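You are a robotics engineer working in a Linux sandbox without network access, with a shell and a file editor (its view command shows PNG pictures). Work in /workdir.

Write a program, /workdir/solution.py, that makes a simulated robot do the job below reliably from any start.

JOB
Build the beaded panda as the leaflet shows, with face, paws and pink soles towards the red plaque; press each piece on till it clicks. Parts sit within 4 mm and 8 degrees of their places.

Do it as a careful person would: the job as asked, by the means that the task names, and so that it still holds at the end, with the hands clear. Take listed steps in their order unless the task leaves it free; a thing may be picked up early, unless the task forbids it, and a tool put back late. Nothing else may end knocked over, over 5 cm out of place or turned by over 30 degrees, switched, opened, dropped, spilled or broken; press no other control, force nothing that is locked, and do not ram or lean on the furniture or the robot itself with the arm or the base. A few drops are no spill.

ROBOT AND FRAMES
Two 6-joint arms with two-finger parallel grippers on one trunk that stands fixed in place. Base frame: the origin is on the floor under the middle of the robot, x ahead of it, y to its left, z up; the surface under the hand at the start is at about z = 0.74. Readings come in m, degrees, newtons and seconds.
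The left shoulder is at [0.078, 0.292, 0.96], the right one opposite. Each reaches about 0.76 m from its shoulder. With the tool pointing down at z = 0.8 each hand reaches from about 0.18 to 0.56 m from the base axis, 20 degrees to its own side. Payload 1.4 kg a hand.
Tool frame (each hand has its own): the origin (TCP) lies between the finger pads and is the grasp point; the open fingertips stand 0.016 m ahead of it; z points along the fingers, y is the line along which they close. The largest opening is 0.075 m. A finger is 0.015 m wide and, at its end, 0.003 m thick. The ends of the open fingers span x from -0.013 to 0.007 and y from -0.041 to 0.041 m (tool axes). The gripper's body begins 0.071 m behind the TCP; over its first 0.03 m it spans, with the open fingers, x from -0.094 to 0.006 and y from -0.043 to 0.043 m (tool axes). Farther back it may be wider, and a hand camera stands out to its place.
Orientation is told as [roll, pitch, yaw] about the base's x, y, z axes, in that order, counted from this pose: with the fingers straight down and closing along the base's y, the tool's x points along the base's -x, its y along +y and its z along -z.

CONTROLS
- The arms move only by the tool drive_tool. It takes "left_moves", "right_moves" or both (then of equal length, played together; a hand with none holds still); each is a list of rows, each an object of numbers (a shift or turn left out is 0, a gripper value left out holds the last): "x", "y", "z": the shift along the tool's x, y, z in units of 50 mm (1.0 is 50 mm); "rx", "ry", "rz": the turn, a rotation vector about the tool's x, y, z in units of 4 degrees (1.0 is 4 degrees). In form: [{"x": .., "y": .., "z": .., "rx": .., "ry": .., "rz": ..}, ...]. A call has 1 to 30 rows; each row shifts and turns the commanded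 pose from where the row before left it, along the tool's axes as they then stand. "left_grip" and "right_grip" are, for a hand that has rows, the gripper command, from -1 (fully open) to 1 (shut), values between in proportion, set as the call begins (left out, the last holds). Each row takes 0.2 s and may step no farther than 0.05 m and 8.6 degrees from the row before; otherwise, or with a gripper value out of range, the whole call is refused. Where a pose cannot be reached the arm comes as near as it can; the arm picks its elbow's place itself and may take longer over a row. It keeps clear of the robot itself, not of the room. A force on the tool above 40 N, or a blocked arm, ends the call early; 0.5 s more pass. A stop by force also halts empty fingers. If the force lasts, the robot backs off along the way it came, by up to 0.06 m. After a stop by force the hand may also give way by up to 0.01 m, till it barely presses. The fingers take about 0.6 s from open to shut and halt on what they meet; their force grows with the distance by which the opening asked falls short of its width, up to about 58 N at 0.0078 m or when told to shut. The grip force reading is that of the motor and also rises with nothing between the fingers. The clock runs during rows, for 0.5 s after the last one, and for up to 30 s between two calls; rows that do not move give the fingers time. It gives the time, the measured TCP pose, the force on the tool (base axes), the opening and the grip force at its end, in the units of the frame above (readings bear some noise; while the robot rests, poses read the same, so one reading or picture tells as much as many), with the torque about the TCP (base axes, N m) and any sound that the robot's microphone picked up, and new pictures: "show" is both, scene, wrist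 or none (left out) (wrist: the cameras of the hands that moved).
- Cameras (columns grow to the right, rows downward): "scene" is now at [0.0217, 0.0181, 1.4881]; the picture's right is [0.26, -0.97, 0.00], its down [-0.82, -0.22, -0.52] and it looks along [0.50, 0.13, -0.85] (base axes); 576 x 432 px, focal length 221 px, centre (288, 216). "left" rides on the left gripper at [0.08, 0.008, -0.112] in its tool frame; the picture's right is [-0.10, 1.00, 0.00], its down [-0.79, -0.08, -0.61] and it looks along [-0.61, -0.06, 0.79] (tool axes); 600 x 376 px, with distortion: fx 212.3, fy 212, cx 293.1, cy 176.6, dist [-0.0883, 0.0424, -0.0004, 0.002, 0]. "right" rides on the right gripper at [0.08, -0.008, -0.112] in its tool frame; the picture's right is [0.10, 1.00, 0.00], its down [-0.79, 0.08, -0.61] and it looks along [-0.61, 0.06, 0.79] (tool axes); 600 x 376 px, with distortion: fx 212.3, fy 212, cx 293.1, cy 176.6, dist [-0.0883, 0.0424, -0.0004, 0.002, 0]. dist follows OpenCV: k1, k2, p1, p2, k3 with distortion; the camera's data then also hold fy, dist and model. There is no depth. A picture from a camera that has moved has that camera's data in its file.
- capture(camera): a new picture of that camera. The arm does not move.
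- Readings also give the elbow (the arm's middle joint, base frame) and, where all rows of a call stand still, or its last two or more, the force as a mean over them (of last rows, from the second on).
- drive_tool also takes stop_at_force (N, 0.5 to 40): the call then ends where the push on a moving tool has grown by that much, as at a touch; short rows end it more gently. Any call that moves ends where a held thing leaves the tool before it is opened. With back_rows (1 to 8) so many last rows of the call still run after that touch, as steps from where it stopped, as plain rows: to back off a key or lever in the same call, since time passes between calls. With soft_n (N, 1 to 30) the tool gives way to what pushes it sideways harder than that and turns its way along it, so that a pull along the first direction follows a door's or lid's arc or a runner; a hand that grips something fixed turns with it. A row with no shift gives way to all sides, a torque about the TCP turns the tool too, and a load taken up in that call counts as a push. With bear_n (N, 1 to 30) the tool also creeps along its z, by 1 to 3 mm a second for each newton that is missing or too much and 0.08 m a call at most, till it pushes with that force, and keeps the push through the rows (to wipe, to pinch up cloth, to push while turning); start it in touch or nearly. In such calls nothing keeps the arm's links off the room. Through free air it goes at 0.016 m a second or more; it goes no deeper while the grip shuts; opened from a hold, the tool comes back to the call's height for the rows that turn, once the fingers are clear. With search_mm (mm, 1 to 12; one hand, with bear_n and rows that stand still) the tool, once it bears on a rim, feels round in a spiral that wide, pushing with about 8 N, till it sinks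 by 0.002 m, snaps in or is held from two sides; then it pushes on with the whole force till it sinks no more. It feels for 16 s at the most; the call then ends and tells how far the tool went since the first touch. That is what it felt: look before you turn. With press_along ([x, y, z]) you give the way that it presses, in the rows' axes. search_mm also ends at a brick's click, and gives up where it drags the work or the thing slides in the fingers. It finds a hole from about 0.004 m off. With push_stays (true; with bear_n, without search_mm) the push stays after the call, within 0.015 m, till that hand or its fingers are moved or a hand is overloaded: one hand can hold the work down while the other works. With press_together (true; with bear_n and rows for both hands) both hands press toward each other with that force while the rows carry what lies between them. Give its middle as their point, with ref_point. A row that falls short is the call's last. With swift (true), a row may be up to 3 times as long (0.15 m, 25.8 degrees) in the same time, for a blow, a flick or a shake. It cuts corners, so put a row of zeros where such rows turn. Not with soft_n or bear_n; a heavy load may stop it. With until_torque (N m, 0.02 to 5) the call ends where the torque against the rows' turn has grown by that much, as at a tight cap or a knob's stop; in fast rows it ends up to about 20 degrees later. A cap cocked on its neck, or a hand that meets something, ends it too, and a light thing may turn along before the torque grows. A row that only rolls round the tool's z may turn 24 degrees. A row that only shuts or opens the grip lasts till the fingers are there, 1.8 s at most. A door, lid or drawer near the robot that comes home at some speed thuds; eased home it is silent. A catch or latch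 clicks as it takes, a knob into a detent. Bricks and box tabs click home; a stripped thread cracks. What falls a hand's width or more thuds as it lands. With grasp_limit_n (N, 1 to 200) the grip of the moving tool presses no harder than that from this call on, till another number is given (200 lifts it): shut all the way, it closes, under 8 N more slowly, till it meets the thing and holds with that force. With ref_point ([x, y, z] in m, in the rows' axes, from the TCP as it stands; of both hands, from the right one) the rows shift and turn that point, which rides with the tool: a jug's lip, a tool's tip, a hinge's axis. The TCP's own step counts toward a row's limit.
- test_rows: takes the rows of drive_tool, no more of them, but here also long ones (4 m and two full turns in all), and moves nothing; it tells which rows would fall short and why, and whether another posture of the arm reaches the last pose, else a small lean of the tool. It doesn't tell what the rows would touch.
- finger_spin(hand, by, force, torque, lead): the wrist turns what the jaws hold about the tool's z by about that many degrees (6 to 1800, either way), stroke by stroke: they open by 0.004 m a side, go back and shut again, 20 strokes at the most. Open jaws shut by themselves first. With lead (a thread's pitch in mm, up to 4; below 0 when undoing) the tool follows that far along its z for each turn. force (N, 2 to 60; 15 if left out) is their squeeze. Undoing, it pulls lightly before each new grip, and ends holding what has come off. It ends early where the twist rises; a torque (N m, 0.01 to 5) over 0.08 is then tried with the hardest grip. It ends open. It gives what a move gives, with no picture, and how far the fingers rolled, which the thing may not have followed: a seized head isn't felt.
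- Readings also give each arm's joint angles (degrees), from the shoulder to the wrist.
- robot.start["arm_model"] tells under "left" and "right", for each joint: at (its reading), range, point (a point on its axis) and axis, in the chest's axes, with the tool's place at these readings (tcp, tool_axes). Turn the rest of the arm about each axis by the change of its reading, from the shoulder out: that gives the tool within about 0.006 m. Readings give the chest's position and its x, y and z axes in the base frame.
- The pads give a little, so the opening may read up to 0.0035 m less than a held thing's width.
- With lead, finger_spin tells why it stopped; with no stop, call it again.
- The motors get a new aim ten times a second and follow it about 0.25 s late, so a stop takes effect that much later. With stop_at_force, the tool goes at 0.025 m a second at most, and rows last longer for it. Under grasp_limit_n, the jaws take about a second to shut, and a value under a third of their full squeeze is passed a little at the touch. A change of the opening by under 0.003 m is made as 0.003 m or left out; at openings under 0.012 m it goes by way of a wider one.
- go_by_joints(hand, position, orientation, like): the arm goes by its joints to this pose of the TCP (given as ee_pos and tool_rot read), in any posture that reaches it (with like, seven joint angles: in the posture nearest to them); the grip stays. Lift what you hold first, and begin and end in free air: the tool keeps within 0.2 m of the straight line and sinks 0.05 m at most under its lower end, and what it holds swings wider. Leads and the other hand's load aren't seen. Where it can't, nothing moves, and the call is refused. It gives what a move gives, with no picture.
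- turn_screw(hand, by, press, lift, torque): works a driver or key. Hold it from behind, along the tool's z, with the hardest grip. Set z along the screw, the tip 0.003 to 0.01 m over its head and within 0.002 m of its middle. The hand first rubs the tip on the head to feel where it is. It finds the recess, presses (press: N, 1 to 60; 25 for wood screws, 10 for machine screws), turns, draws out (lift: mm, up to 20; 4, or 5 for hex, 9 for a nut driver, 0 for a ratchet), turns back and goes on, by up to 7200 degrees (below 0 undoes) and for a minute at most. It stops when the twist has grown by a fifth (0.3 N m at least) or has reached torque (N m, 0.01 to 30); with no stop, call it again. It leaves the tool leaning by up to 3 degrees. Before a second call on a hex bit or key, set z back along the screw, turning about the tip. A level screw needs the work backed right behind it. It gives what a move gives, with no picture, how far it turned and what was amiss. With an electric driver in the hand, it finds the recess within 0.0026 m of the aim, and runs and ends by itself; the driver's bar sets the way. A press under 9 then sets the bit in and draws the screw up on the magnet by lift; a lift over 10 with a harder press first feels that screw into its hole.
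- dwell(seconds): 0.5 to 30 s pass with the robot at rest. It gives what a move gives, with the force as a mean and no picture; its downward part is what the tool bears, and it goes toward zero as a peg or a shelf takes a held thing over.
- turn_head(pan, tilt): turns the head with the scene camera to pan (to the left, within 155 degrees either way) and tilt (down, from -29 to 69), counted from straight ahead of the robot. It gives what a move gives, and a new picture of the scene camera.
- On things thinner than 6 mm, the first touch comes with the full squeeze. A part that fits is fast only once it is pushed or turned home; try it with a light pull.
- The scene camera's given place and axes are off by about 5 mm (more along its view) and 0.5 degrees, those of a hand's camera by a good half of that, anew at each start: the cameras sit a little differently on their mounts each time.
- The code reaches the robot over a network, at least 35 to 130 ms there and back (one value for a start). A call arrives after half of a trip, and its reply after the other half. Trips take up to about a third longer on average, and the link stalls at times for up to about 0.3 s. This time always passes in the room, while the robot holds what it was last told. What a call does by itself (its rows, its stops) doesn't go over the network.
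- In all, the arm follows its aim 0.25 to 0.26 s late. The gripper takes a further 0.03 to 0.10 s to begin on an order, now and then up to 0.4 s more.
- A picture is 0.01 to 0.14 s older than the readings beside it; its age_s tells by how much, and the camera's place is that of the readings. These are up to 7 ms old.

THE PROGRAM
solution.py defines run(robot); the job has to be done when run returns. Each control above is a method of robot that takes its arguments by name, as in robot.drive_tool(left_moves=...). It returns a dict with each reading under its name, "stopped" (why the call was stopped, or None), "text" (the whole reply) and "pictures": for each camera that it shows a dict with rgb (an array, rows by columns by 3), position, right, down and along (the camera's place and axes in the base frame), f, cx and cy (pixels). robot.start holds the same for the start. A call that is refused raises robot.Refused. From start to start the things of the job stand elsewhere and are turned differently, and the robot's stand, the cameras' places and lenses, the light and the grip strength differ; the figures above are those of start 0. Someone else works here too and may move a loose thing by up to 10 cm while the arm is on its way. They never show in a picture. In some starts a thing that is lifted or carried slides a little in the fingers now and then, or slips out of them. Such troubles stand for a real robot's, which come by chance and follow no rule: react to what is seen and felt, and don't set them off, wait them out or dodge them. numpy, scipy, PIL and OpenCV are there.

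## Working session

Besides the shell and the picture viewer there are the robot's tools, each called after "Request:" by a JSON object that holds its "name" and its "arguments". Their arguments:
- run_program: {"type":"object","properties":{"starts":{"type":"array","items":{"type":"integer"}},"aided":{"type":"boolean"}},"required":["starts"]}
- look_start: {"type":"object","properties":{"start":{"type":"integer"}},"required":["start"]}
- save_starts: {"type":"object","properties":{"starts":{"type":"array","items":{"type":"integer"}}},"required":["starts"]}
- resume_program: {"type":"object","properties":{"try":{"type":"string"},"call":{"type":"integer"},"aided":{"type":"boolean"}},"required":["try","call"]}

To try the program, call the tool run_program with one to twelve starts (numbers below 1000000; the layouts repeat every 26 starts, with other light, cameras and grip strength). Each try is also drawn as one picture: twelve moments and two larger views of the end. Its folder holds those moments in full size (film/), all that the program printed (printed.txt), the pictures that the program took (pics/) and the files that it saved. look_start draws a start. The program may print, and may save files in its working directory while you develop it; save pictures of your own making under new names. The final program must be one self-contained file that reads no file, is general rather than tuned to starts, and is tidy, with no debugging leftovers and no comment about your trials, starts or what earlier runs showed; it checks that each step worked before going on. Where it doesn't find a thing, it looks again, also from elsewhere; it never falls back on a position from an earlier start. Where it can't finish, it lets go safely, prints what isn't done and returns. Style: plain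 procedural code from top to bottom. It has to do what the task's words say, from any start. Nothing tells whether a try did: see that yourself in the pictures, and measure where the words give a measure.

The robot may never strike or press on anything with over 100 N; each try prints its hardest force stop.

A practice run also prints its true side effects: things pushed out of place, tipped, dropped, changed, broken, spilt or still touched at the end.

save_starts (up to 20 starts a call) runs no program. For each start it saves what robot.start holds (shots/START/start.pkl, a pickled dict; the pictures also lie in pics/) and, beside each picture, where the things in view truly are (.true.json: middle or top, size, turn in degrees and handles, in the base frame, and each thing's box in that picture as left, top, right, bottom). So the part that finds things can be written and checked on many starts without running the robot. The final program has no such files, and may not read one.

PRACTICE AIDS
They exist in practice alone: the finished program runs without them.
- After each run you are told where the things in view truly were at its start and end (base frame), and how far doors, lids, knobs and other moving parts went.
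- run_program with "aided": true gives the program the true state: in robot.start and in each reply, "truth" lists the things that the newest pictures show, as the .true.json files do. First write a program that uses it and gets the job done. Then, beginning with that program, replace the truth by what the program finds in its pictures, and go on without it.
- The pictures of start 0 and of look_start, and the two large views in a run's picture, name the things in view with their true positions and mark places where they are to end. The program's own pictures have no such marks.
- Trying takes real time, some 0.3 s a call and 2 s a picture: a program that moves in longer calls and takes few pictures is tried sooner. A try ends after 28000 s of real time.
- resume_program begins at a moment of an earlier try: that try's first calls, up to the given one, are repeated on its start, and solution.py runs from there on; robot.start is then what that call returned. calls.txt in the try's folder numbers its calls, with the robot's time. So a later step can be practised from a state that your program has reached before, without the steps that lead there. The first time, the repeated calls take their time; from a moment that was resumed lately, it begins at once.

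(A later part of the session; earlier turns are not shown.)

```bash
cd /workdir; cat src/60_scene.py src/70_locate.py
```

```text
# ---------------------------------------------------------------- what is on the table
# WORLD["things"] lists the loose parts, each with its name, frame and score; WORLD["base"] is the plinth's frame.

RIVALS = {"body": "head", "head": "body", "foot": "ear", "ear": "foot"}
SYMMETRY = {"plinth": 360, "foot": 360, "yoke": 360, "head": 360, "sprig": 120, "stalk": 90, "lying stalk": 360}
# The stalk comes in a holder; once it has fallen it stands or lies by itself.
STALKS = {"stalk": frame(6 * MM * Z), "standing stalk": frame(), "lying stalk": frame(np.array([0, 62, 5.3]) * MM, 90 * DEG * X)}
SPOTS_OF_TABLE = np.stack(np.meshgrid(*[CORNER[k] + (np.arange(GRID[k]) + 0.5) * CELL for k in (0, 1)], [TABLE], indexing="ij"), -1)[:, :, 0]
WORK_AREA = (SPOTS_OF_TABLE[..., 0] > 0.16) & (SPOTS_OF_TABLE[..., 0] < 0.76) & (np.abs(SPOTS_OF_TABLE[..., 1]) < 0.64)


def part_of(name):
    return name.split()[-1]


def part_frame(thing):
    return thing["pose"] @ STALKS.get(thing["name"], frame())


def loose_shape(name):
    if name == "stalk":
        return SHAPES["holder"] + [drum(0, 0, 5.3, 30, 124, "green")]
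    return moved(STALKS.get(name, frame()), SHAPES[part_of(name)])


def turns_of(name, step):
    return np.arange(0, SYMMETRY.get(name, 1), step / 3 if name == "lying stalk" else step) * DEG


def kinds_like(name):
    """This kind of part, and one that is easily taken for it and has still to be built in."""
    return [kind for kind in (name, RIVALS.get(name)) if kind in dict(WORLD["steps"])] or [name]


def wide_view(picture):
    """A picture of the whole table, enlarged, with colour maps that go by the contrast to the table nearby."""
    rgb = cv2.resize(picture["rgb"], None, fx=2, fy=2, interpolation=cv2.INTER_CUBIC)
    clipped = rgb[..., 0] > 245
    tint = np.dstack(against_table({"table": table_tint(picture["rgb"])}, rgb.astype(np.float32))).astype(np.float32)
    tint[clipped, 0] = 0
    smooth = cv2.GaussianBlur(tint, (0, 0), 1.5)
    coarse = plain = (np.abs(smooth[..., 0]) < 0.07) & (smooth[..., 1] > 0.6) & (smooth[..., 2] > -0.9)
    for _ in range(3):
        weight = cv2.erode(plain.astype(np.float32), disc(3))[..., None] + np.float32(1e-5)
        sums = cv2.GaussianBlur(np.dstack([smooth * weight, weight])[::4, ::4], (0, 0), 8)
        ground = cv2.resize(sums[..., :3] / sums[..., 3:], rgb.shape[1::-1])
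        plain = coarse & np.all(np.abs(smooth - ground) < [0.045, 0.15, 0.3], -1)
    red, yellow, light = np.moveaxis(tint - ground, -1, 0)
    green, pink = ramp(red, -0.06, -0.25), ramp(red, 0.1, 0.25) * ramp(yellow, -0.5, -0.8)
    black = ramp(light, -0.3, -0.9) * (1 - green)
    wood = np.maximum(ramp(red, 0.015, 0.07), clipped * ramp(yellow, -0.07, -0.18)) * ramp(yellow, -0.75, -0.55) * (1 - black)
    maps = {"green": green, "pink": pink, "black": black, "soled": np.maximum(black, pink), "wood": wood,
            "white": ramp(yellow, -0.35, -0.75) * ramp(light, -0.75, -0.45) * (1 - pink), "brass": ramp(yellow, -0.1, 0.25),
            "table": coarse & np.all(np.abs(smooth - ground) < [0.07, 0.25, 0.45], -1) & ~(clipped & (wood > 0.9))}
    return dict(picture, rgb=rgb, f=2 * picture["f"], fy=2 * picture.get("fy", picture["f"]), cx=2 * picture["cx"] + 0.5,
                cy=2 * picture["cy"] + 0.5, slack=0, hidden=cv2.resize(picture["hidden"].astype(np.uint8), rgb.shape[1::-1]) > 0,
                maps={colour: like.astype(np.float32) for colour, like in maps.items()})


def from_above(picture, image, height=0.0, outside=0.0):
    """An image as seen from above, on the grid, as if it lay at this height over the table."""
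    ahead = carry(np.linalg.inv(picture["camera"]), SPOTS_OF_TABLE + height * Z)
    uv = np.where(ahead[..., 2:] > 0.5 * np.linalg.norm(ahead, axis=-1, keepdims=True), pixels(picture, ahead), -9).astype(np.float32)
    return cv2.remap(image.astype(np.float32), uv[..., 0], uv[..., 1], cv2.INTER_LINEAR, borderValue=outside)


def blobs(picture, colour, radius, height, table, count):
    """Where round patches of this colour and about this radius lie on the table, the likeliest first."""
    like = from_above(picture, picture["maps"][colour] * ~picture["hidden"], height)
    size = radius / CELL
    response = cv2.GaussianBlur(like, (0, 0), 0.6 * size) - cv2.GaussianBlur(like, (0, 0), 1.2 * size)
    around = cv2.GaussianBlur(table, (0, 0), 0.8 * size + 8)
    peaks = (response == ndimage.maximum_filter(response, int(size) * 2 + 1)) & (response > 0.07) & (around > 0.25) & WORK_AREA
    return SPOTS_OF_TABLE[peaks][np.argsort(-(response * np.minimum(around, 0.5))[peaks])[:count]]


def mask_of(picture, shape, margin):
    seen = moved(np.linalg.inv(picture["camera"]), shape)
    return cv2.dilate(stencil(picture["hidden"].shape, [pixels(picture, piece) for piece, _ in seen]), disc(margin)) > 0


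def refined(picture, shape, name, spot, reach):
    spots = SPOTS.get(name, PLAIN)
    pose = match([picture], shape, spots, standing(*spot[:2]), reach, turns_of(name, 15))[1]
    return match([picture], shape, spots, pose, 6 * MM, np.arange(-9, 10, 3) * DEG if name in SYMMETRY else [0])


def find_base(picture, table):
    """The score and frame of the plinth, with what is built on it so far."""
    spots = list(blobs(picture, "wood", 65 * MM, 20 * MM, table, 3)) + [WORLD[key][:3, 3] for key in ("base",) if key in WORLD]
    found = [refined(picture, WORLD["built"], "plinth", spot, 60 * MM) for spot in spots]
    found = [(score, pose) for score, pose in found if pose[0, 3] < 0.71]
    return max(found, key=lambda pair: pair[0] - 2 * max(pair[1][0, 3] - 0.64, 0), default=(0, None))


def new_thing(name, pose, scores, **notes):
    """A thing is known once a hand has seen it closely, and kept if it is to stay listed when the scene camera misses it."""
    return dict({"name": name, "pose": pose, "seen": pose, "scores": scores, "misses": 0, "known": False, "kept": False}, **notes)


def find_stalk(picture, table):
    """A fallen stalk. From one side it may look the same standing and lying, so the best place of each is given."""
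    spots, things = blobs(picture, "green", 6 * MM, 5 * MM, table, 6), []
    for name in ("standing stalk", "lying stalk"):
        fits = [refined(picture, loose_shape(name), name, spot, 60 * MM) for spot in spots]
        things += [new_thing(name, pose, {name: score}) for score, pose in sorted(fits, key=lambda fit: -fit[0])[:1] if score > 0.25]
    return things


def find_parts(picture, table):
    """The loose parts in a picture; where two would take the same place, the better match wins."""
    found = []
    for colour, radius, height, names in (("wood", 27, 25, ["stalk"]), ("black", 25, 10, ["yoke"]), ("white", 27, 25, ["body", "head"]),
                                          ("green", 14, 8, ["sprig"]), ("soled", 11, 9, ["foot", "ear"]), ("white", 10, 9, ["tail"])):
        for spot in blobs(picture, colour, radius * MM, height * MM, table, 2 * len(names) + (5 if radius < 12 else 1)):
            fits = {name: refined(picture, loose_shape(name), name, spot, 14 * MM) for name in names}
            name = max(fits, key=lambda name: fits[name][0])
            mask = mask_of(picture, moved(fits[name][1], loose_shape(name)), 0)
            ring = (cv2.dilate(mask.astype(np.uint8), disc(9)) > cv2.dilate(mask.astype(np.uint8), disc(4))) & ~picture["hidden"]
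            alone = ramp(picture["maps"]["table"][ring].sum() / (ring.sum() + 1), 0.2, 0.8)
            scores = {name: score * alone for name, (score, _) in fits.items()}
            found.append((scores[name] * mask.sum() ** 0.15, mask, new_thing(name, fits[name][1], scores)))
    things, taken = [], picture["hidden"].copy()
    for _, mask, thing in sorted(found, key=lambda entry: -entry[0]):
        if thing["scores"][thing["name"]] > 0.25 and taken[mask].mean() < 0.5:
            things.append(thing)
            taken |= mask
    return things + (find_stalk(picture, table) if "stalk" in WORLD["fallen"] & dict(WORLD["steps"]).keys() else [])


def apart(A, B):
    return np.linalg.norm(A[:2, 3] - B[:2, 3])


def same_place(old, thing):
    return apart(old["seen"], thing["seen"]) < (25 if old["kept"] else 7) * MM


def shape_of(thing):
    return moved(thing["pose"], loose_shape(thing["name"]))


def clutter(picture, table):
    """A cautious height for whatever else stands on the table: the broader it looks, the taller it may be."""
    shapes = [shape_of(dict(thing, pose=thing["seen"])) for thing in WORLD["things"]
              if thing["known"] or thing["kept"] or max(thing["scores"].values()) > 0.45]
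    explained = from_above(picture, mask_of(picture, sum(shapes, moved(WORLD["base_seen"], WORLD["built"])), 7)) > 0.3
    other = (table < 0.5) & ~explained & (np.cumsum(table > 0.5, 0) > 10) & (np.abs(SPOTS_OF_TABLE[..., 1]) < 0.62)
    other = cv2.morphologyEx(cv2.morphologyEx(other.astype(np.uint8), cv2.MORPH_OPEN, disc(2)), cv2.MORPH_CLOSE, disc(3))
    return TABLE + np.minimum(22 * MM + 2 * CELL * ndimage.distance_transform_edt(other), 0.28) * other


def chart(without=None, base=True):
    """Height maps of everything on the table, but for one loose thing or the plinth."""
    shapes = [shape_of(thing) for thing in WORLD["things"] if thing is not without] + [moved(WORLD["base"], WORLD["built"])] * base
    return relief(cloud(sum(shapes, []), 2.5 * MM), WORLD["clutter"])


def update_maps():
    """Hands travel above the height of the loose parts, since these may be moved at any time."""
    WORLD["maps"] = chart()
    WORLD["airways"] = np.maximum(WORLD["maps"] + 6 * MM, TABLE + 48 * MM)


def survey():
    """Finds the plinth and the loose parts in a picture of the table; a closer look at a thing holds while it stays put."""
    picture = WORLD["robot"].capture(camera="scene")["pictures"]["scene"]
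    picture = wide_view(dict(picture, camera=camera_of(picture), hidden=np.zeros(picture["rgb"].shape[:2], bool)))
    table = from_above(picture, picture["maps"]["table"])
    score, seen = find_base(picture, table)
    if score < 0.3:
        raise Trouble("the plinth is not in sight")
    before = WORLD["base_seen"]
    if before is None or apart(before, seen) > 7 * MM or abs(np.sin(yaw_of(before) - yaw_of(seen))) > np.sin(7 * DEG):
        WORLD.update(base=seen, base_seen=seen, base_known=False)
    picture["hidden"] = mask_of(picture, moved(seen, WORLD["built"]), 2)
    things, olds = find_parts(picture, table), WORLD["things"]
    for thing in things:
        thing.update(next((old for old in olds if (old["known"] or old["kept"] or old["misses"]) and same_place(old, thing)), {}))
    things += [old for old in olds if (old["kept"] or picture["hidden"][mask_of(picture, shape_of(old), 0)].mean() > 0.25)
               and all(apart(old["seen"], thing["seen"]) > 25 * MM for thing in things)]
    tabletop = (table > 0.5) | (from_above(picture, picture["hidden"]) > 0.5)
    WORLD.update(things=things, tabletop=cv2.morphologyEx(tabletop.astype(np.uint8), cv2.MORPH_CLOSE, disc(25)) > 0)
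    WORLD["clutter"] = clutter(picture, table)
    update_maps()


def merit(thing, name):
    """How likely a thing is this part."""
    if thing["known"]:
        return 2.0 * (part_of(thing["name"]) == name) - 0.6 * thing["misses"]
    score = max((score for kind, score in thing["scores"].items() if part_of(kind) == name), default=0)
    return score + 0.5 * (score - thing["scores"].get(kinds_like(name)[-1], score)) - 0.3 * thing["misses"]


# ---------------------------------------------------------------- looking closely

def viewpoints(hand, centre, distance, count=2500):
    """Tool frames, clear of everything, from which the camera has a point in view from about this far."""
    bearing = np.arctan2(*(centre - SHOULDER[hand])[1::-1])
    sight = unit(np.c_[RANDOM.uniform(-0.45, 0.45, count), RANDOM.uniform(-0.55, -0.05, count), np.ones(count)])
    ahead = carry(mount(hand), sight * distance * RANDOM.uniform(1, 1.9, (count, 1)))
    poses = pose_of(np.c_[np.zeros((count, 3)), bearing + RANDOM.uniform(-2.1, 2.1, count), RANDOM.uniform(0, 45 * DEG, count)])
    poses[:, :3, 3] = centre - np.einsum("nab,nb->na", poses[:, :3, :3], ahead)
    poses = poses[joint_room(hand, poses) > 6 * DEG][:600]
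    doubt = min(0.6 * np.sqrt(ARMS[hand]["spread"][3, 3]), 30 * MM)
    return poses[clearance(raised(poses, -14 * MM - doubt), bulk_of(hand, OPEN), WORLD["airways"][-1:]) > 0][:120]


def next_viewpoint(track, distance):
    """The tool frame from which the camera would learn most about the tracked thing."""
    hand, heights = track["hand"], WORLD["maps"][0]
    marks = cloud(track["shape"], 4 * MM)
    marks = marks[RANDOM.choice(len(marks), 14)]
    placed, centre = carry(track["pose"], marks), carry(track["pose"], marks.mean(0))
    hiding = moved(np.linalg.inv(mount(hand)), gripper(opening_now(hand)) + load_of(hand))
    poses, gains = viewpoints(hand, centre, distance), []
    for T in poses:
        joints, eye = joints_for(hand, T), (T @ mount(hand))[:3, 3]
        M, change, scatter = expect(track, joints)
        seen, lines = carry(M, marks), placed[:, None] + unit(eye - placed)[:, None] * np.arange(20, 120, 6)[:, None] * MM
        free = np.all(lines[..., 2] > heights[cells(lines)] - 3 * MM, 1) | (placed[:, 2] < heights[cells(placed)] - 1 * MM)
        free &= (gap_to(hiding, seen) > 0.03) & (np.abs(seen[:, 0]) < 1.1 * seen[:, 2]) & (seen[:, 1] > -0.75 * seen[:, 2])
        flat = [carry(M @ nudge(step), marks[free]) for step in np.vstack([np.zeros(6), np.eye(6) * 1e-6])]
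        flat = np.array([(p[:, :2] / p[:, 2:]).ravel() for p in flat])
        known = (flat[1:] - flat[0]) @ (flat[1:] - flat[0]).T * (120 / 1e-6) ** 2
        gain = np.linalg.slogdet(np.eye(6) + known @ (change @ track["spread"] @ change.T + scatter))[1]
        gain -= np.linalg.slogdet(np.eye(6) + known @ scatter)[1]
        gain += 3 * np.mean([facing(M, *spot)[1].mean().clip(0, 0.7) for spot in track["spots"][1]] or [0])
        gain -= sum(np.exp(-np.sum((view["joints"] - joints) ** 2) / 0.5) for view in track["views"])
        gains.append(gain + 8 * free.mean() - 0.4 * np.abs(joints - joints_now(hand)).max() - 2 * np.hypot(*unit(eye - centre)[:2]) ** 2)
    if not gains:
        raise Trouble("no place to look from")
    return poses[np.argmax(gains)]


def look(track, distance):
    travel(track["hand"], next_viewpoint(track, distance))
    return snapshot(track["hand"])


def follow(hand, shape, spots, pictures, pose, spread, reach):
    """A track of a thing that lies within this reach of a frame in each of these pictures."""
    track = new_track(hand, shape, pose, spread, spots)
    found = [match([picture], shape, spots, pose, reach, [0])[1] for picture in pictures]
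    for guesses in (found, [None] * len(found)):
        track["views"] = [view for view in map(observe, [track] * len(found), pictures, guesses) if view["match"] > 0.45]
        solve(track)
    return track


def vote(pictures, shape, spots, pose, reach, turns):
    """How well the pictures show a shape near a frame, at each of these turns from it."""
    steps = np.linspace(-reach, reach, 41)
    return np.array([np.mean([match_view(picture, shape, spots, pose @ frame(turn=turn * Z), combos(steps, steps, [0])).max()
                              for picture in pictures]) for turn in turns])


def doubt_of(track):
    """How unsure the tracked thing's frame is as the hand sees it: shifts and turns."""
    if not track["views"]:
        return np.full(6, np.inf)
    change = expect(track, track["views"][-1]["joints"])[1]
    return np.sqrt(np.diag(change @ track["spread"] @ change.T))


def missed(thing):
    thing.update(misses=thing["misses"] + 1, known=False, kept=False)
    return Trouble("the " + thing["name"] + " is not where it seemed to be")


def confirm(thing):
    """Marks a thing as known, and strikes out what else seemed to be in its place."""
    thing["known"] = True
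    points = cloud(shape_of(dict(thing, pose=thing["seen"])), 4 * MM)[:, :2]
    WORLD["things"] = [other for other in WORLD["things"] if other["known"] or np.linalg.norm(points - other["seen"][:2, 3], axis=1).min() > 8 * MM]
    update_maps()


def locate_part(hand, thing):
    """Looks at a loose thing from several sides, to tell what it is, where it stands and how it is turned."""
    name, pose, pictures = kinds_like(thing["name"])[0], thing["pose"], []
    track = new_track(hand, loose_shape(name), pose, spread_of(6, 1.5, 0.3, 15), SPOTS.get(name, PLAIN))
    for count in range(1, 7):
        pictures.append(look(track, 0.2 if name in STALKS else 0.14))
        votes = {kind: vote(pictures, loose_shape(kind), SPOTS.get(kind, PLAIN), pose, 22 * MM, turns_of(kind, 10)) for kind in kinds_like(name)}
        name = max(votes, key=lambda kind: votes[kind].max())
        shape, spots, score, turns = loose_shape(name), SPOTS.get(name, PLAIN), votes[name].max(), turns_of(name, 10)
        if score < 0.45 and count > 1:
            break
        turn = turns[np.argmax(votes[name])]
        others = [votes[kind].max() for kind in votes if kind != name]
        others += list(votes[name][np.cos((turns - turn) * 360 / SYMMETRY.get(name, 1)) < 0.5]) if name != "stalk" else []
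        found = match(pictures[-1:], shape, spots, pose, 22 * MM, [turn])[1]
        track = follow(hand, shape, spots, pictures, found, spread_of(6, 1.5, 0.3, 8 if name in SYMMETRY else 0.5), 12 * MM)
        doubt = doubt_of(track)
        sure = score > max(others, default=0) + 0.04 and doubt[2] < 1.1 * MM and (name not in SYMMETRY or doubt[5] < 1.8 * DEG)
        if len(track["views"]) >= (2 if sure else 5):
            break
    if score < 0.45 or len(track["views"]) < 2:
        raise missed(thing)
    thing.update(name=name, pose=upright(track["pose"]))
    confirm(thing)
    return track


def locate_base(hand, views, reach, spread):
    """Looks at the plinth, with what is built on it, from several sides."""
    shape, pose, pictures = WORLD["built"], WORLD["base"], []
    track = new_track(hand, shape, pose, spread)
    while len(track["views"]) < views:
        if len(pictures) > 2 * len(track["views"]) + 2:
            WORLD["base_seen"] = None
            raise Trouble("the plinth is not where it seemed to be")
        pictures.append(look(track, 0.18))
        if len(pictures) <= 3:
            turns = combos([0] if WORLD["base_known"] else [0, 90, 180, 270], [-8, -4, 0, 4, 8]).sum(1) * DEG
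            turn = turns[np.argmax(vote(pictures, shape, PLAIN, pose, reach, turns))]
            track = follow(hand, shape, PLAIN, pictures, pose @ frame(turn=turn * Z), spread, reach)
        else:
            track["views"] += [view for view in [observe(track, pictures[-1])] if view["match"] > 0.45]
            solve(track)
    WORLD.update(base=upright(track["pose"]), base_known=True)
    update_maps()
    return track, pictures


def calibrate(hand):
    """Learns an arm's errors from many views of the plinth, whose place then holds for both arms."""
    arm, seen = ARMS[hand], WORLD["base_seen"]
    arm.update(first_errors(hand), failures=arm["failures"] + 1)
    learn_mount(hand, [snapshot(hand)])
    track, pictures = locate_base(hand, 7, 45 * MM, spread_of(2, 0.2, 0.05, 2.5))
    park(hand)
    survey()
    if WORLD["base_seen"] is not seen:
        raise Trouble("the plinth has been moved")
    learn_mount(hand, pictures)
    track = dict(new_track(hand, track["shape"], track["first"][1], spread_of(2, 0.2, 0.05, 2.5)), views=track["views"])
    solve(track)
    arm.update(errors=track["errors"], spread=track["spread"][:15, :15], calibrated=True, failures=0)
```

```bash
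cd /workdir; cat src/72_toppled.py src/75_plan.py
```

```text
# ---------------------------------------------------------------- parts that have fallen

# The faces of each part that have no beads, as (x, z, radius, up or down).
BARE = {"body": [(0, 0, 11.5, -1), (0, 50, 11, 1)], "head": [(0, 0, 11.5, -1), (17, 42, 7, 1), (-17, 42, 7, 1)], "foot": [(0, 0, 6, -1)],
        "ear": [(0, 0, 7, -1)], "tail": [(0, 0, 3.5, -1)], "yoke": [(0, 0, 11, -1), (0, 19, 10, 1)], "sprig": [(0, 0, 4, -1)]}
AROUND = np.c_[np.cos(np.arange(32) * np.pi / 16), np.sin(np.arange(32) * np.pi / 16)]
FINE = 0.5 * MM


def middle_of(name):
    return GRIPS[name][0] * MM * Z


def corners_of(name):
    """A part's outermost points, from its middle."""
    points = np.vstack([piece for piece, _ in SHAPES[name]]) - middle_of(name)
    return points[np.unique(np.argmax(points @ ball((0, 0, 0), 1, "", -1, count=200)[0].T, 0))]


def close_up(picture, name, centre):
    """A part as a camera would see it that looks straight at it: how far its outline reaches each way, and maps of its surface."""
    ahead = carry(np.linalg.inv(picture["camera"]), centre)
    turn, distance = frame(turn=Rotation.align_vectors([ahead], [Z])[0].as_rotvec()), np.linalg.norm(ahead)
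    half = int((np.linalg.norm(corners_of(name), axis=1).max() + 16 * MM) / FINE)
    grid = np.dstack(np.meshgrid(*[np.arange(-half, half + 1) * FINE] * 2))
    uv = pixels(picture, carry(turn, np.dstack([grid, np.full(grid.shape[:2], distance)])))
    rgb, hidden = colours_at(picture, uv), ndimage.map_coordinates(picture["hidden"], uv.T[::-1], order=0, cval=1).T > 0
    light = np.log(rgb.mean(-1).clip(0) + 12)
    xx, xy, yy = (ndimage.gaussian_filter(light, 1.6, order) for order in ((0, 2), (1, 1), (2, 0)))
    beads, near = (-(xx + yy) / 2 - np.hypot((xx - yy) / 2, xy)).clip(0), np.exp(-np.sum(grid ** 2, -1) / (0.3 * half * FINE) ** 2)
    beaded = cv2.dilate((beads > max(0.25 * np.percentile(beads[near > 0.2], 97), 0.004)).astype(np.uint8), disc(5))
    beaded = cv2.erode(cv2.morphologyEx(beaded, cv2.MORPH_OPEN, disc(8)), disc(3)) > 0
    like = cv2.GaussianBlur(likeness(picture, rgb, SHAPES[name][0][1]), (0, 0), 1.5) > 0.5
    # Against something of its own colour, a part is told by its beads alone.
    for cue in (beaded | like, beaded):
        labels, count = ndimage.label(ndimage.binary_fill_holes(cv2.morphologyEx((cue & ~hidden).astype(np.uint8), cv2.MORPH_CLOSE, disc(3))))
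        mask = labels == 1 + np.argmax(np.r_[ndimage.sum_labels(near, labels, 1 + np.arange(count)), 0])
        if mask.sum() == mask[4:-4, 4:-4].sum():
            break
    if mask.sum() < 200:
        return None
    reach = grid[mask] @ AROUND.T
    clear = ndimage.binary_erosion(~hidden, disc(4))[mask][reach.argmax(0)]
    beads, inner = cv2.GaussianBlur(beads * mask, (0, 0), 1.5), cv2.erode(mask.astype(np.uint8), disc(2)) > 0
    fine, coarse = (cv2.GaussianBlur(light * mask, (0, 0), size) / (cv2.GaussianBlur(mask * 1.0, (0, 0), size) + 1e-6) for size in (3, 9))
    maps = {"bare": (0.55 - beads / (beads[mask].mean() + 1e-9)).clip(-1) * inner, "hole": np.tanh((coarse - fine - 0.08) / 0.12) * inner,
            "pink": 2 * likeness(picture, rgb, "pink") - 1, "dark": 2 * ramp(np.median(light[mask]) - light, 0.3, 0.9) * mask - 0.6}
    view = {"camera": picture["camera"] @ turn, "distance": distance, "reach": reach.max(0), "clear": clear, "maps": maps}
    return view if clear.mean() > 0.6 else None


def marks_of(name):
    """Points on a part's surface that stand out, by kind: each a row of its place, normal and weight."""
    k = np.arange(24) + 0.5
    face = np.sqrt(k / 24)[:, None] * np.c_[np.cos(2.4 * k), np.sin(2.4 * k), 0 * k]
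    marks = {"hole": [np.r_[2 * MM * Z, -Z, 2.0]],
             "bare": [np.r_[(point * radius + [x, 0, z]) * MM, side * Z, radius / 24] for x, z, radius, side in BARE[name] for point in face]}
    colour, patches = SPOTS.get(name, PLAIN)
    for points, normals in patches:
        step = len(points) // 16 + 1
        marks.setdefault(colour, []).extend(np.c_[points, normals, np.full(len(points), 3 * step / len(points))][::step])
    return {kind: np.array(rows) for kind, rows in marks.items()}


def rate_turns(view, name, centre, turns):
    """How well a close-up shows the part with each of these turns about its middle, and by how much it is seen off."""
    def seen(points):
        points = carry(M, points.astype(np.float32))
        return points[..., :2] * (view["distance"] / points[..., 2:])

    M, ways = (np.linalg.inv(view["camera"]) @ frame(centre, turns)).astype(np.float32), AROUND[view["clear"]]
    misses = view["reach"][view["clear"]] - (seen(corners_of(name)) @ ways.T.astype(np.float32)).max(1)
    basis, weight = np.c_[ways, np.ones(len(ways))], np.ones(misses.shape)
    for _ in range(3):
        shift = np.linalg.solve((basis.T * weight[:, None]) @ basis + np.diag([0.01, 0.01, 8]), ((weight * misses) @ basis)[..., None])[..., 0]
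        weight = 1 / (1 + ((misses - shift @ basis.T) / (0.8 * MM)) ** 2)
    score = 6 * np.log(weight).mean(1)
    for kind, marks in marks_of(name).items():
        uv = (seen(marks[:, :3] - middle_of(name)) + shift[:, None, :2]) / FINE + len(view["maps"][kind]) // 2
        square = -M[:, 2, :3] @ marks[:, 3:6].T
        score += (ndimage.map_coordinates(view["maps"][kind], uv.T[::-1], order=1).T * ramp(square, 0.15, 0.7)) @ marks[:, 6]
    return score, shift[:, :2]


def rate_poses(views, name, centre, turns):
    """How well the close-ups show the part with each of these turns, resting on the table or the plinth, and where its middle then is."""
    scores, shifts = zip(*(rate_turns(view, name, centre, turns) for view in views))
    ways, shifts = np.vstack([view["camera"][:3, :2].T for view in views]), np.hstack(shifts)
    offset = np.linalg.solve(ways.T @ ways + 0.05 * np.eye(3), ways.T @ shifts.T).T
    bottom = centre[2] + offset[:, 2] + (frame(turn=turns)[:, 2, :3] @ corners_of(name).T).min(1) - TABLE
    floating = np.minimum(np.abs(bottom), np.abs(bottom - PLINTH_TOP)) / (5 * MM)
    return sum(scores) - np.log1p(((shifts - offset @ ways.T) / (2 * MM)) ** 2).sum(1) - 6 * np.log1p(floating ** 2).clip(max=2), centre + offset


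def how_it_lies(pictures, name, centre):
    """The frame of a fallen part that fits the pictures best, with its score for each picture that shows it."""
    views = [view for view in (close_up(picture, name, centre) for picture in pictures) if view]
    if len(views) < 3:
        return -np.inf, None
    # A part can't rest at a slight tilt, and upright is the likeliest of its rests.
    turns = Rotation.from_quat(RANDOM.normal(size=(6000, 4)))
    turns = np.vstack([turns_of(name, 5)[:, None] * Z, turns[turns.apply(Z)[:, 2] < np.cos(35 * DEG)].as_rotvec()])
    for finer in (True, False):
        scores, centres = rate_poses(views, name, centre, turns)
        scores += (8 if name == "yoke" else 3) * np.all(turns[:, :2] == 0, 1)
        best = np.argmax(scores)
        if finer and turns[best, :2].any():
            turns = (Rotation.from_rotvec(RANDOM.normal(0, 6 * DEG, (500, 3))) * Rotation.from_rotvec(turns[best])).as_rotvec()
        else:
            return scores[best] / len(views), frame(centres[best], turns[best]) @ frame(-middle_of(name))


def look_round(hand, centre, distance, pictures):
    """A picture of a point from low down, and from a side from which none of these pictures shows it."""
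    poses = viewpoints(hand, centre, distance, 6000)
    if not len(poses):
        raise Trouble("no place to look from")
    ways = (poses @ mount(hand))[:, :3, 3] - centre
    lines = centre + unit(ways)[:, None] * np.arange(45, 150, 6)[:, None] * MM
    free = np.all(lines[..., 2] > WORLD["maps"][2][cells(lines)], 1)
    new = np.min([np.linalg.norm(unit(ways) - unit(picture["camera"][:3, 3] - centre), axis=1) for picture in pictures] or [0], 0)
    travel(hand, poses[np.argmax(2 * free + np.minimum(new, 0.9) - 0.7 * np.linalg.norm(ways, axis=1) / distance - unit(ways)[:, 2])])
    return snapshot(hand)


def locate_fallen(hand, thing):
    """Looks at a part from all round, to tell what it is and how it lies."""
    name, pictures = kinds_like(thing["name"])[0], []
    centre = carry(thing["pose"], middle_of(name))
    others = sum((shape_of(other) for other in WORLD["things"] if apart(other["pose"], thing["pose"]) > 18 * MM), moved(WORLD["base"], WORLD["built"][2:]))
    for count in range(6):
        pictures.append(look_round(hand, centre, 0.13, pictures))
        if count < 2:
            score, pose = match(pictures, SHAPES[name][:1], PLAIN, frame(centre - middle_of(name)), 22 * MM, [0])
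            centre = carry(pose, middle_of(name))
        if count == 1 and score < 0.2:
            raise missed(thing)
    apart_from_others = [dict(picture, hidden=picture["hidden"] | mask_of(picture, others, 2)) for picture in pictures]
    fits = {kind: how_it_lies(apart_from_others, kind, centre) for kind in kinds_like(name)}
    name = max(fits, key=lambda kind: fits[kind][0])
    if fits[name][0] < -9:
        raise missed(thing)
    track = new_track(hand, SHAPES[name], fits[name][1], spread_of(3, 3, 4, 4), SPOTS.get(name, PLAIN))
    track["views"] = [view for view in (observe(track, picture) for picture in pictures) if view["match"] > 0.45]
    solve(track)
    thing.update(name=name, pose=track["pose"], kept=True)
    if not toppled(thing):
        thing["pose"] = upright(thing["pose"])
    confirm(thing)
    return track


def toppled(thing):
    return part_frame(thing)[2, 2] < np.cos(22 * DEG)


def spy(picture, name):
    """Lists what may be this part in a picture of a hand's camera, on the table or on the plinth; tells whether there is anything new."""
    picture, built = wide_view(picture), moved(WORLD["base"], WORLD["built"])
    picture["hidden"] |= mask_of(picture, built[1:], 4)
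    top = mask_of(picture, built[:1], 0)
    picture["maps"]["table"][top] = 1
    table, found = from_above(picture, np.maximum(picture["maps"]["table"], picture["hidden"])), []
    for level in (0, PLINTH_TOP):
        lowered = dict(picture, camera=raised(picture["camera"], -level))
        for thing in find_parts(lowered, table):
            on_plinth = np.all(np.abs(carry(np.linalg.inv(WORLD["base"]), thing["pose"][:3, 3])[:2]) < np.array([70, 60]) * MM)
            if on_plinth == (level > 0) and merit(thing, name) > 0.3:
                found.append(new_thing(thing["name"], raised(thing["pose"], level), thing["scores"], kept=True))
    found = [thing for thing in found if not any(same_place(thing, old) for old in WORLD["things"] if old["known"] or old["misses"] > 1)]
    WORLD["things"] = found + [old for old in WORLD["things"] if not any(same_place(thing, old) for thing in found)]
    update_maps()
    return bool(found)


# ---------------------------------------------------------------- planning
# The steps of the leaflet, each with its places in the plinth's frame, in mm.

STEPS = [("body", [(-12, 2, 22)]), ("foot", [(-34, -38, 22), (10, -38, 22)]), ("tail", [(-12, 44, 22)]), ("yoke", [(-12, 2, 72.5)]),
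         ("head", [(-12, 2, 91.7)]), ("ear", [(-29, 2, 133.7), (5, 2, 133.7)]), ("stalk", [(50, -13, 22)]), ("sprig", [(50, -13, 138)])]
# Where a part is gripped: at this height, with the fingertips no lower than that, and how wide it is there.
GRIPS = {"body": (24.5, 8, 55), "foot": (9.4, 2.5, 23), "tail": (9, 2.5, 19.5), "yoke": (8, 2.0, 55), "head": (20.7, 6, 54),
         "ear": (7.1, 2.0, 21.5), "stalk": (103, 85, 11), "sprig": (13, 8.5, 16)}
# What it costs to close the fingers at an angle to a part's x axis, in steps of 15 degrees up to 90.
SKEW = {"foot": [0, 3, 9, np.inf, np.inf, 9, 4], "yoke": [0, 5, 12] + [np.inf] * 4, "head": [0, 1, 2, 3, 5, np.inf, np.inf]}
HEADINGS = np.arange(24) * 15 * DEG
TILTS = np.arange(-30, 51, 10) * DEG
HOVER = 62 * MM


def pad_depth(height, floor, tilts):
    """How far ahead of the tool's origin a point at this height is gripped, for the fingertips to stay above the floor."""
    tips = (16 * np.cos(tilts) + np.maximum(7 * np.sin(tilts), -6 * np.sin(tilts))) * MM
    return (np.maximum(floor + tips - height, 3 * MM) + 3 * MM * np.sin(tilts)) / (np.cos(tilts) + 0.2 * np.sin(tilts))


def tool_frames(depths, tilts):
    """Tool frames, by heading and tilt, that have the origin between their pads at these depths."""
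    poses = pose_of(np.c_[np.zeros((len(HEADINGS) * len(tilts), 3)), combos(HEADINGS, tilts)]).reshape(len(HEADINGS), len(tilts), 4, 4)
    return poses @ frame(-np.c_[0.2 * depths - 3 * MM, 0 * depths, depths])


def grasps(name):
    """The tool's frames in the part's frame, by heading and tilt."""
    height, floor, _ = np.array(GRIPS[name]) * MM
    return frame(height * Z + (name == "yoke") * 2 * MM * Y) @ tool_frames(pad_depth(height, floor, TILTS), TILTS)


def stretch(hand, poses):
    """What it costs the arm to come down to these tool frames; infinite where it cannot."""
    hover = np.maximum(TABLE + HOVER + 15 * MM - poses[..., 2:3, 3], 35 * MM)
    room = np.minimum(joint_room(hand, poses), joint_room(hand, raised(poses, hover)) + 2 * DEG)
    return np.where((room > 4 * DEG) & (hand in usable_hands()), 4 * ramp(room, 18 * DEG, 4 * DEG) ** 2, np.inf)


def crowding(poses, opening, maps, need):
    kept = clearance(poses, hand_points(opening), maps)
    return np.where(kept >= need, np.array([9, 4, 1.5, 0.6, 0])[kept], np.inf)


def effort(hand, poses, opening, maps, need):
    cost = stretch(hand, poses)
    cost[np.isfinite(cost)] += crowding(poses[np.isfinite(cost)], opening, maps, need)
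    return cost


def pick_effort(hand, name, pose, maps):
    return effort(hand, pose @ grasps(name), min(GRIPS[name][2] * MM + 14 * MM, OPEN), maps, 2)


def place_effort(hand, name, pose, maps):
    return effort(hand, pose @ grasps(name), GRIPS[name][2] * MM + 6 * MM, maps, 1)


def grasp_cost(name):
    """Favours a slight tilt, a grip that does not twist the part, and a camera that faces the part's front."""
    skew = np.round(np.abs(wrap(2 * HEADINGS - np.pi)) / (30 * DEG)).astype(int)
    cost = np.array(SKEW.get(name, [0] * 7))[skew] + 0.7 * (name in ("foot", "head")) * (1 - np.sin(HEADINGS)) / 2
    on_paws = np.where((name == "yoke") & (np.sin(HEADINGS) < 0)[:, None], [np.inf] * 4 + [6, 0, 0, 0, 0], 0)
    return cost[:, None] + np.array([5, 3, 1.5, 0.3, 0, 0, 0.7, 2, 5]) + on_paws


def like_turns(name):
    """The turns, in steps of the headings, that leave a part looking the same."""
    return range(0, len(HEADINGS), 1 if name == "stalk" else max(SYMMETRY.get(name, 0) // 15, 1))


def change_to(hand):
    return 1.0 * (hand != WORLD["hand"])


def best_transfer(name, picks, places):
    """The cost, hand, grasp and the part's turn of the cheapest way from a pick to a place, given their efforts by hand."""
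    costs = np.array([[picks[hand] + grasp_cost(name) + np.roll(places[hand], -turn, 0) + 0.3 * abs(wrap(HEADINGS[turn])) + change_to(hand)
                       for turn in like_turns(name)] for hand in HANDS])
    hand, turn, heading, tilt = np.unravel_index(np.argmin(costs), costs.shape)
    return costs.min(), HANDS[hand], grasps(name)[heading, tilt], frame(turn=HEADINGS[like_turns(name)[turn]] * Z)


def free_spots(maps, radius, count):
    """Spots in the middle of the table, spread out, that have this much room round them."""
    room = ndimage.distance_transform_edt((maps[0] < TABLE + 1 * MM) & WORLD["tabletop"]) * CELL
    merit = np.minimum(room, radius + 35 * MM) - 0.15 * np.linalg.norm((SPOTS_OF_TABLE[..., :2] - [0.4, 0]) * [1.5, 1], axis=-1)
    merit[(room < radius) | ~WORK_AREA] = -np.inf
    spots = []
    while len(spots) < count and np.isfinite(merit.max()):
        spots.append(SPOTS_OF_TABLE.reshape(-1, 3)[np.argmax(merit)])
        merit[np.linalg.norm(SPOTS_OF_TABLE - spots[-1], axis=-1) < 70 * MM] = -np.inf
    return spots


def plan_move(thing, places, maps):
    """How to bring a loose part to one of these places: straight, or by way of a free spot where it can be gripped anew."""
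    name = part_of(thing["name"])
    picks = {hand: pick_effort(hand, name, part_frame(thing), maps) for hand in HANDS}
    goals = [{hand: place_effort(hand, name, WORLD["base"] @ frame(np.array(place) * MM), maps) for hand in HANDS} for place in places]
    plans = []
    for place, goal in zip(places, goals):
        cost, hand, grasp, turn = best_transfer(name, picks, goal)
        plans.append({"cost": cost, "hand": hand, "grasp": grasp, "place": place, "target": frame(np.array(place) * MM) @ turn})
    if min(plan["cost"] for plan in plans) > (9 if name == "stalk" else 4.5):
        for spot in free_spots(maps, 55 * MM, 10):
            there = {hand: pick_effort(hand, name, standing(*spot[:2]), maps) for hand in HANDS}
            for turn in range(len(HEADINGS) // len(like_turns(name))):
                turned = {hand: np.roll(there[hand], -turn, 0) for hand in HANDS}
                cost, hand, grasp, again = best_transfer(name, picks, turned)
                cost += 4 + min(best_transfer(name, turned, goal)[0] for goal in goals)
                plans.append({"cost": cost, "hand": hand, "grasp": grasp, "place": None, "target": standing(*spot[:2], HEADINGS[turn]) @ again})
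    return min(plans, key=lambda plan: plan["cost"])


def plan_righting(thing, maps):
    """How to turn a toppled part as near upright as one grip allows: the hand leans one way to take it, the other to put it down."""
    name, pose = part_of(thing["name"]), part_frame(thing)
    height, _, width = np.array(GRIPS[name]) * MM
    leans = np.arange(-60, 61, 5) * DEG
    steep = np.where((leans < -41 * DEG) | (leans > 46 * DEG), np.inf, 0)
    depths = pad_depth(min(height, width / 2), 2 * MM, leans)
    frames = tool_frames(depths if name == "stalk" else np.full(len(leans), depths[steep == 0].max()), leans)
    picks = frame(carry(pose, height * Z), np.arctan2(pose[1, 2], pose[0, 2]) * Z) @ frames
    sits = np.linalg.inv(picks) @ pose
    axes = (frames[0] @ sits[:, :, None])[..., :3, 2]
    left = np.arccos(axes[..., 2].clip(-1, 1))
    faces = np.round(np.arctan2(-axes[..., 1:2], -axes[..., :1]) / HEADINGS[1]).astype(int) + np.arange(len(HEADINGS))
    skew = np.sin(HEADINGS)[:, None] ** 2 * (10 if name in ("body", "tail", "ear", "head") else 100)
    turning = (skew + steep)[..., None] + 20 * left + steep
    if name == "stalk":
        # The stalk is stood on its end at one go, or else laid down again as it was taken.
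        turning = np.where(left < 8 * DEG, (skew + steep)[..., None] + 40 * left, np.where(np.eye(len(leans)), turning, np.inf))
    pick = {hand: effort(hand, picks, min(width + 14 * MM, OPEN), maps, 2) + change_to(hand) for hand in HANDS}
    plans = [{"cost": np.inf}]
    for spot in free_spots(maps, (85 if name == "stalk" else 60) * MM, 8):
        there = {hand: effort(hand, frame(spot + (height if name == "stalk" else width / 2) * Z) @ frames, width + 12 * MM, maps, 2) for hand in HANDS}
        # A part that needs a second turn is put down so that a hand can lean towards its hole there.
        onward = np.min([[each[:, 20], np.roll(each[:, 4], len(HEADINGS) // 2)] for each in there.values()], (0, 1)).clip(max=12)
        for hand in HANDS:
            costs = (pick[hand][..., None] + turning)[..., None] + there[hand].T + (left[..., None] > 15 * DEG) * onward[faces % len(HEADINGS)]
            heading, lean, second, turn = np.unravel_index(np.argmin(costs), costs.shape)
            target = frames[turn, second] @ sits[heading, lean]
            if left[heading, lean, second] < 8 * DEG:
                target = frame(turn=yaw_of(target) * Z)
            points = carry(target, np.vstack([piece for piece, _ in SHAPES[name]]))
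            target = frame(spot - np.r_[(points.min(0) + points.max(0))[:2] / 2, points[:, 2].min()]) @ target
            plans.append({"cost": costs.min(), "hand": hand, "grasp": np.linalg.inv(sits[heading, lean]), "place": None, "target": target})
    return min(plans, key=lambda plan: plan["cost"])


def plan_for(thing, name, places):
    """The next move for a thing, taken as this kind of part; if there is none, the fingers may go nearer to what is round it."""
    maps, thing = chart(thing), dict(thing, name=name)
    for nearer in range(4):
        tight = np.array([cv2.erode(heights, disc(nearer)) for heights in maps])
        plan = plan_righting(thing, tight) if toppled(thing) else plan_move(thing, places, tight)
        if np.isfinite(plan["cost"]):
            return plan
    return None


def building_effort(bases, steps):
    """What it costs to press the parts of these steps on, with the plinth at each of these frames."""
    built, total = WORLD["built"], 0
    for name, places in steps:
        for place in np.array(places) * MM:
            poses = frame(place) @ grasps(name)
            maps = relief(cloud(moved(standing(0.5, 0), built), 2.5 * MM))
            cost = crowding(standing(0.5, 0) @ poses, GRIPS[name][2] * MM + 6 * MM, maps, 1) + grasp_cost(name)
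            usable = cost < cost.min() + 6
            usable[1::2] &= usable.sum() < 60
            total += np.min([stretch(hand, bases[:, None] @ poses[usable]) + cost[usable] for hand in HANDS], (0, 2)).clip(max=40)
            built = built + moved(frame(place), SHAPES[name])
    return total


def plan_shift(steps):
    """A way to slide the plinth, by the body, to where the parts of these steps go on with less effort; none if it may stay."""
    body, base = frame(np.array(STEPS[0][1][0]) * MM), WORLD["base"]
    room = ndimage.distance_transform_edt((chart(base=False)[0] < TABLE + 1 * MM) & WORLD["tabletop"]) * CELL
    moves = combos(np.arange(-120, 121, 20) * MM, np.arange(-120, 121, 20) * MM, np.array([-90, -65, -45, -26, -13, 0, 13, 26, 45, 65, 90]) * DEG)
    lengths = np.hypot(*moves.T[:2])
    moves, lengths = moves[np.argsort(lengths + 0.05 * np.abs(moves[:, 2]))], lengths[np.argsort(lengths + 0.05 * np.abs(moves[:, 2]))]
    shares = moves[:, None] * np.linspace(0, 1, 11)[:, None]
    ways = frame(shares * [1, 1, 0]) @ base @ body @ frame(turn=shares * Z) @ np.linalg.inv(body)
    free = room[cells(carry(ways, cloud(PLINTH[:1], 12 * MM)))].min(-1)
    clear = np.all(free >= np.clip(free[0, 0], 4 * MM, 12 * MM), 1) & (free[:, -1] >= min(free[0, 0], 26 * MM)) & (ways[:, -1, 0, 3] > 0.3)
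    clear[0] = True
    costs = (4 + 15 * lengths + 1.5 * np.abs(moves[:, 2]) + 2 * ((lengths > 42 * MM) | (np.abs(moves[:, 2]) > 27 * DEG)))[clear]
    costs[0] = 0
    ways = ways[clear]
    costs += building_effort(ways[:, -1], steps)
    poses = body @ grasps("body")
    for index in np.argsort(costs)[:min(np.sum(costs < costs[0]), 30)]:
        efforts = np.array([pick_effort(hand, "body", base @ body, WORLD["maps"]) + grasp_cost("body")
                            + stretch(hand, ways[index, 5::5, None, None] @ poses).sum(0) for hand in HANDS])
        hand, heading, tilt = np.unravel_index(np.argmin(efforts), efforts.shape)
        if efforts.min() < 8:
            return {"hand": HANDS[hand], "grasp": poses[heading, tilt], "way": np.linalg.inv(base) @ ways[index]}
    return None
```

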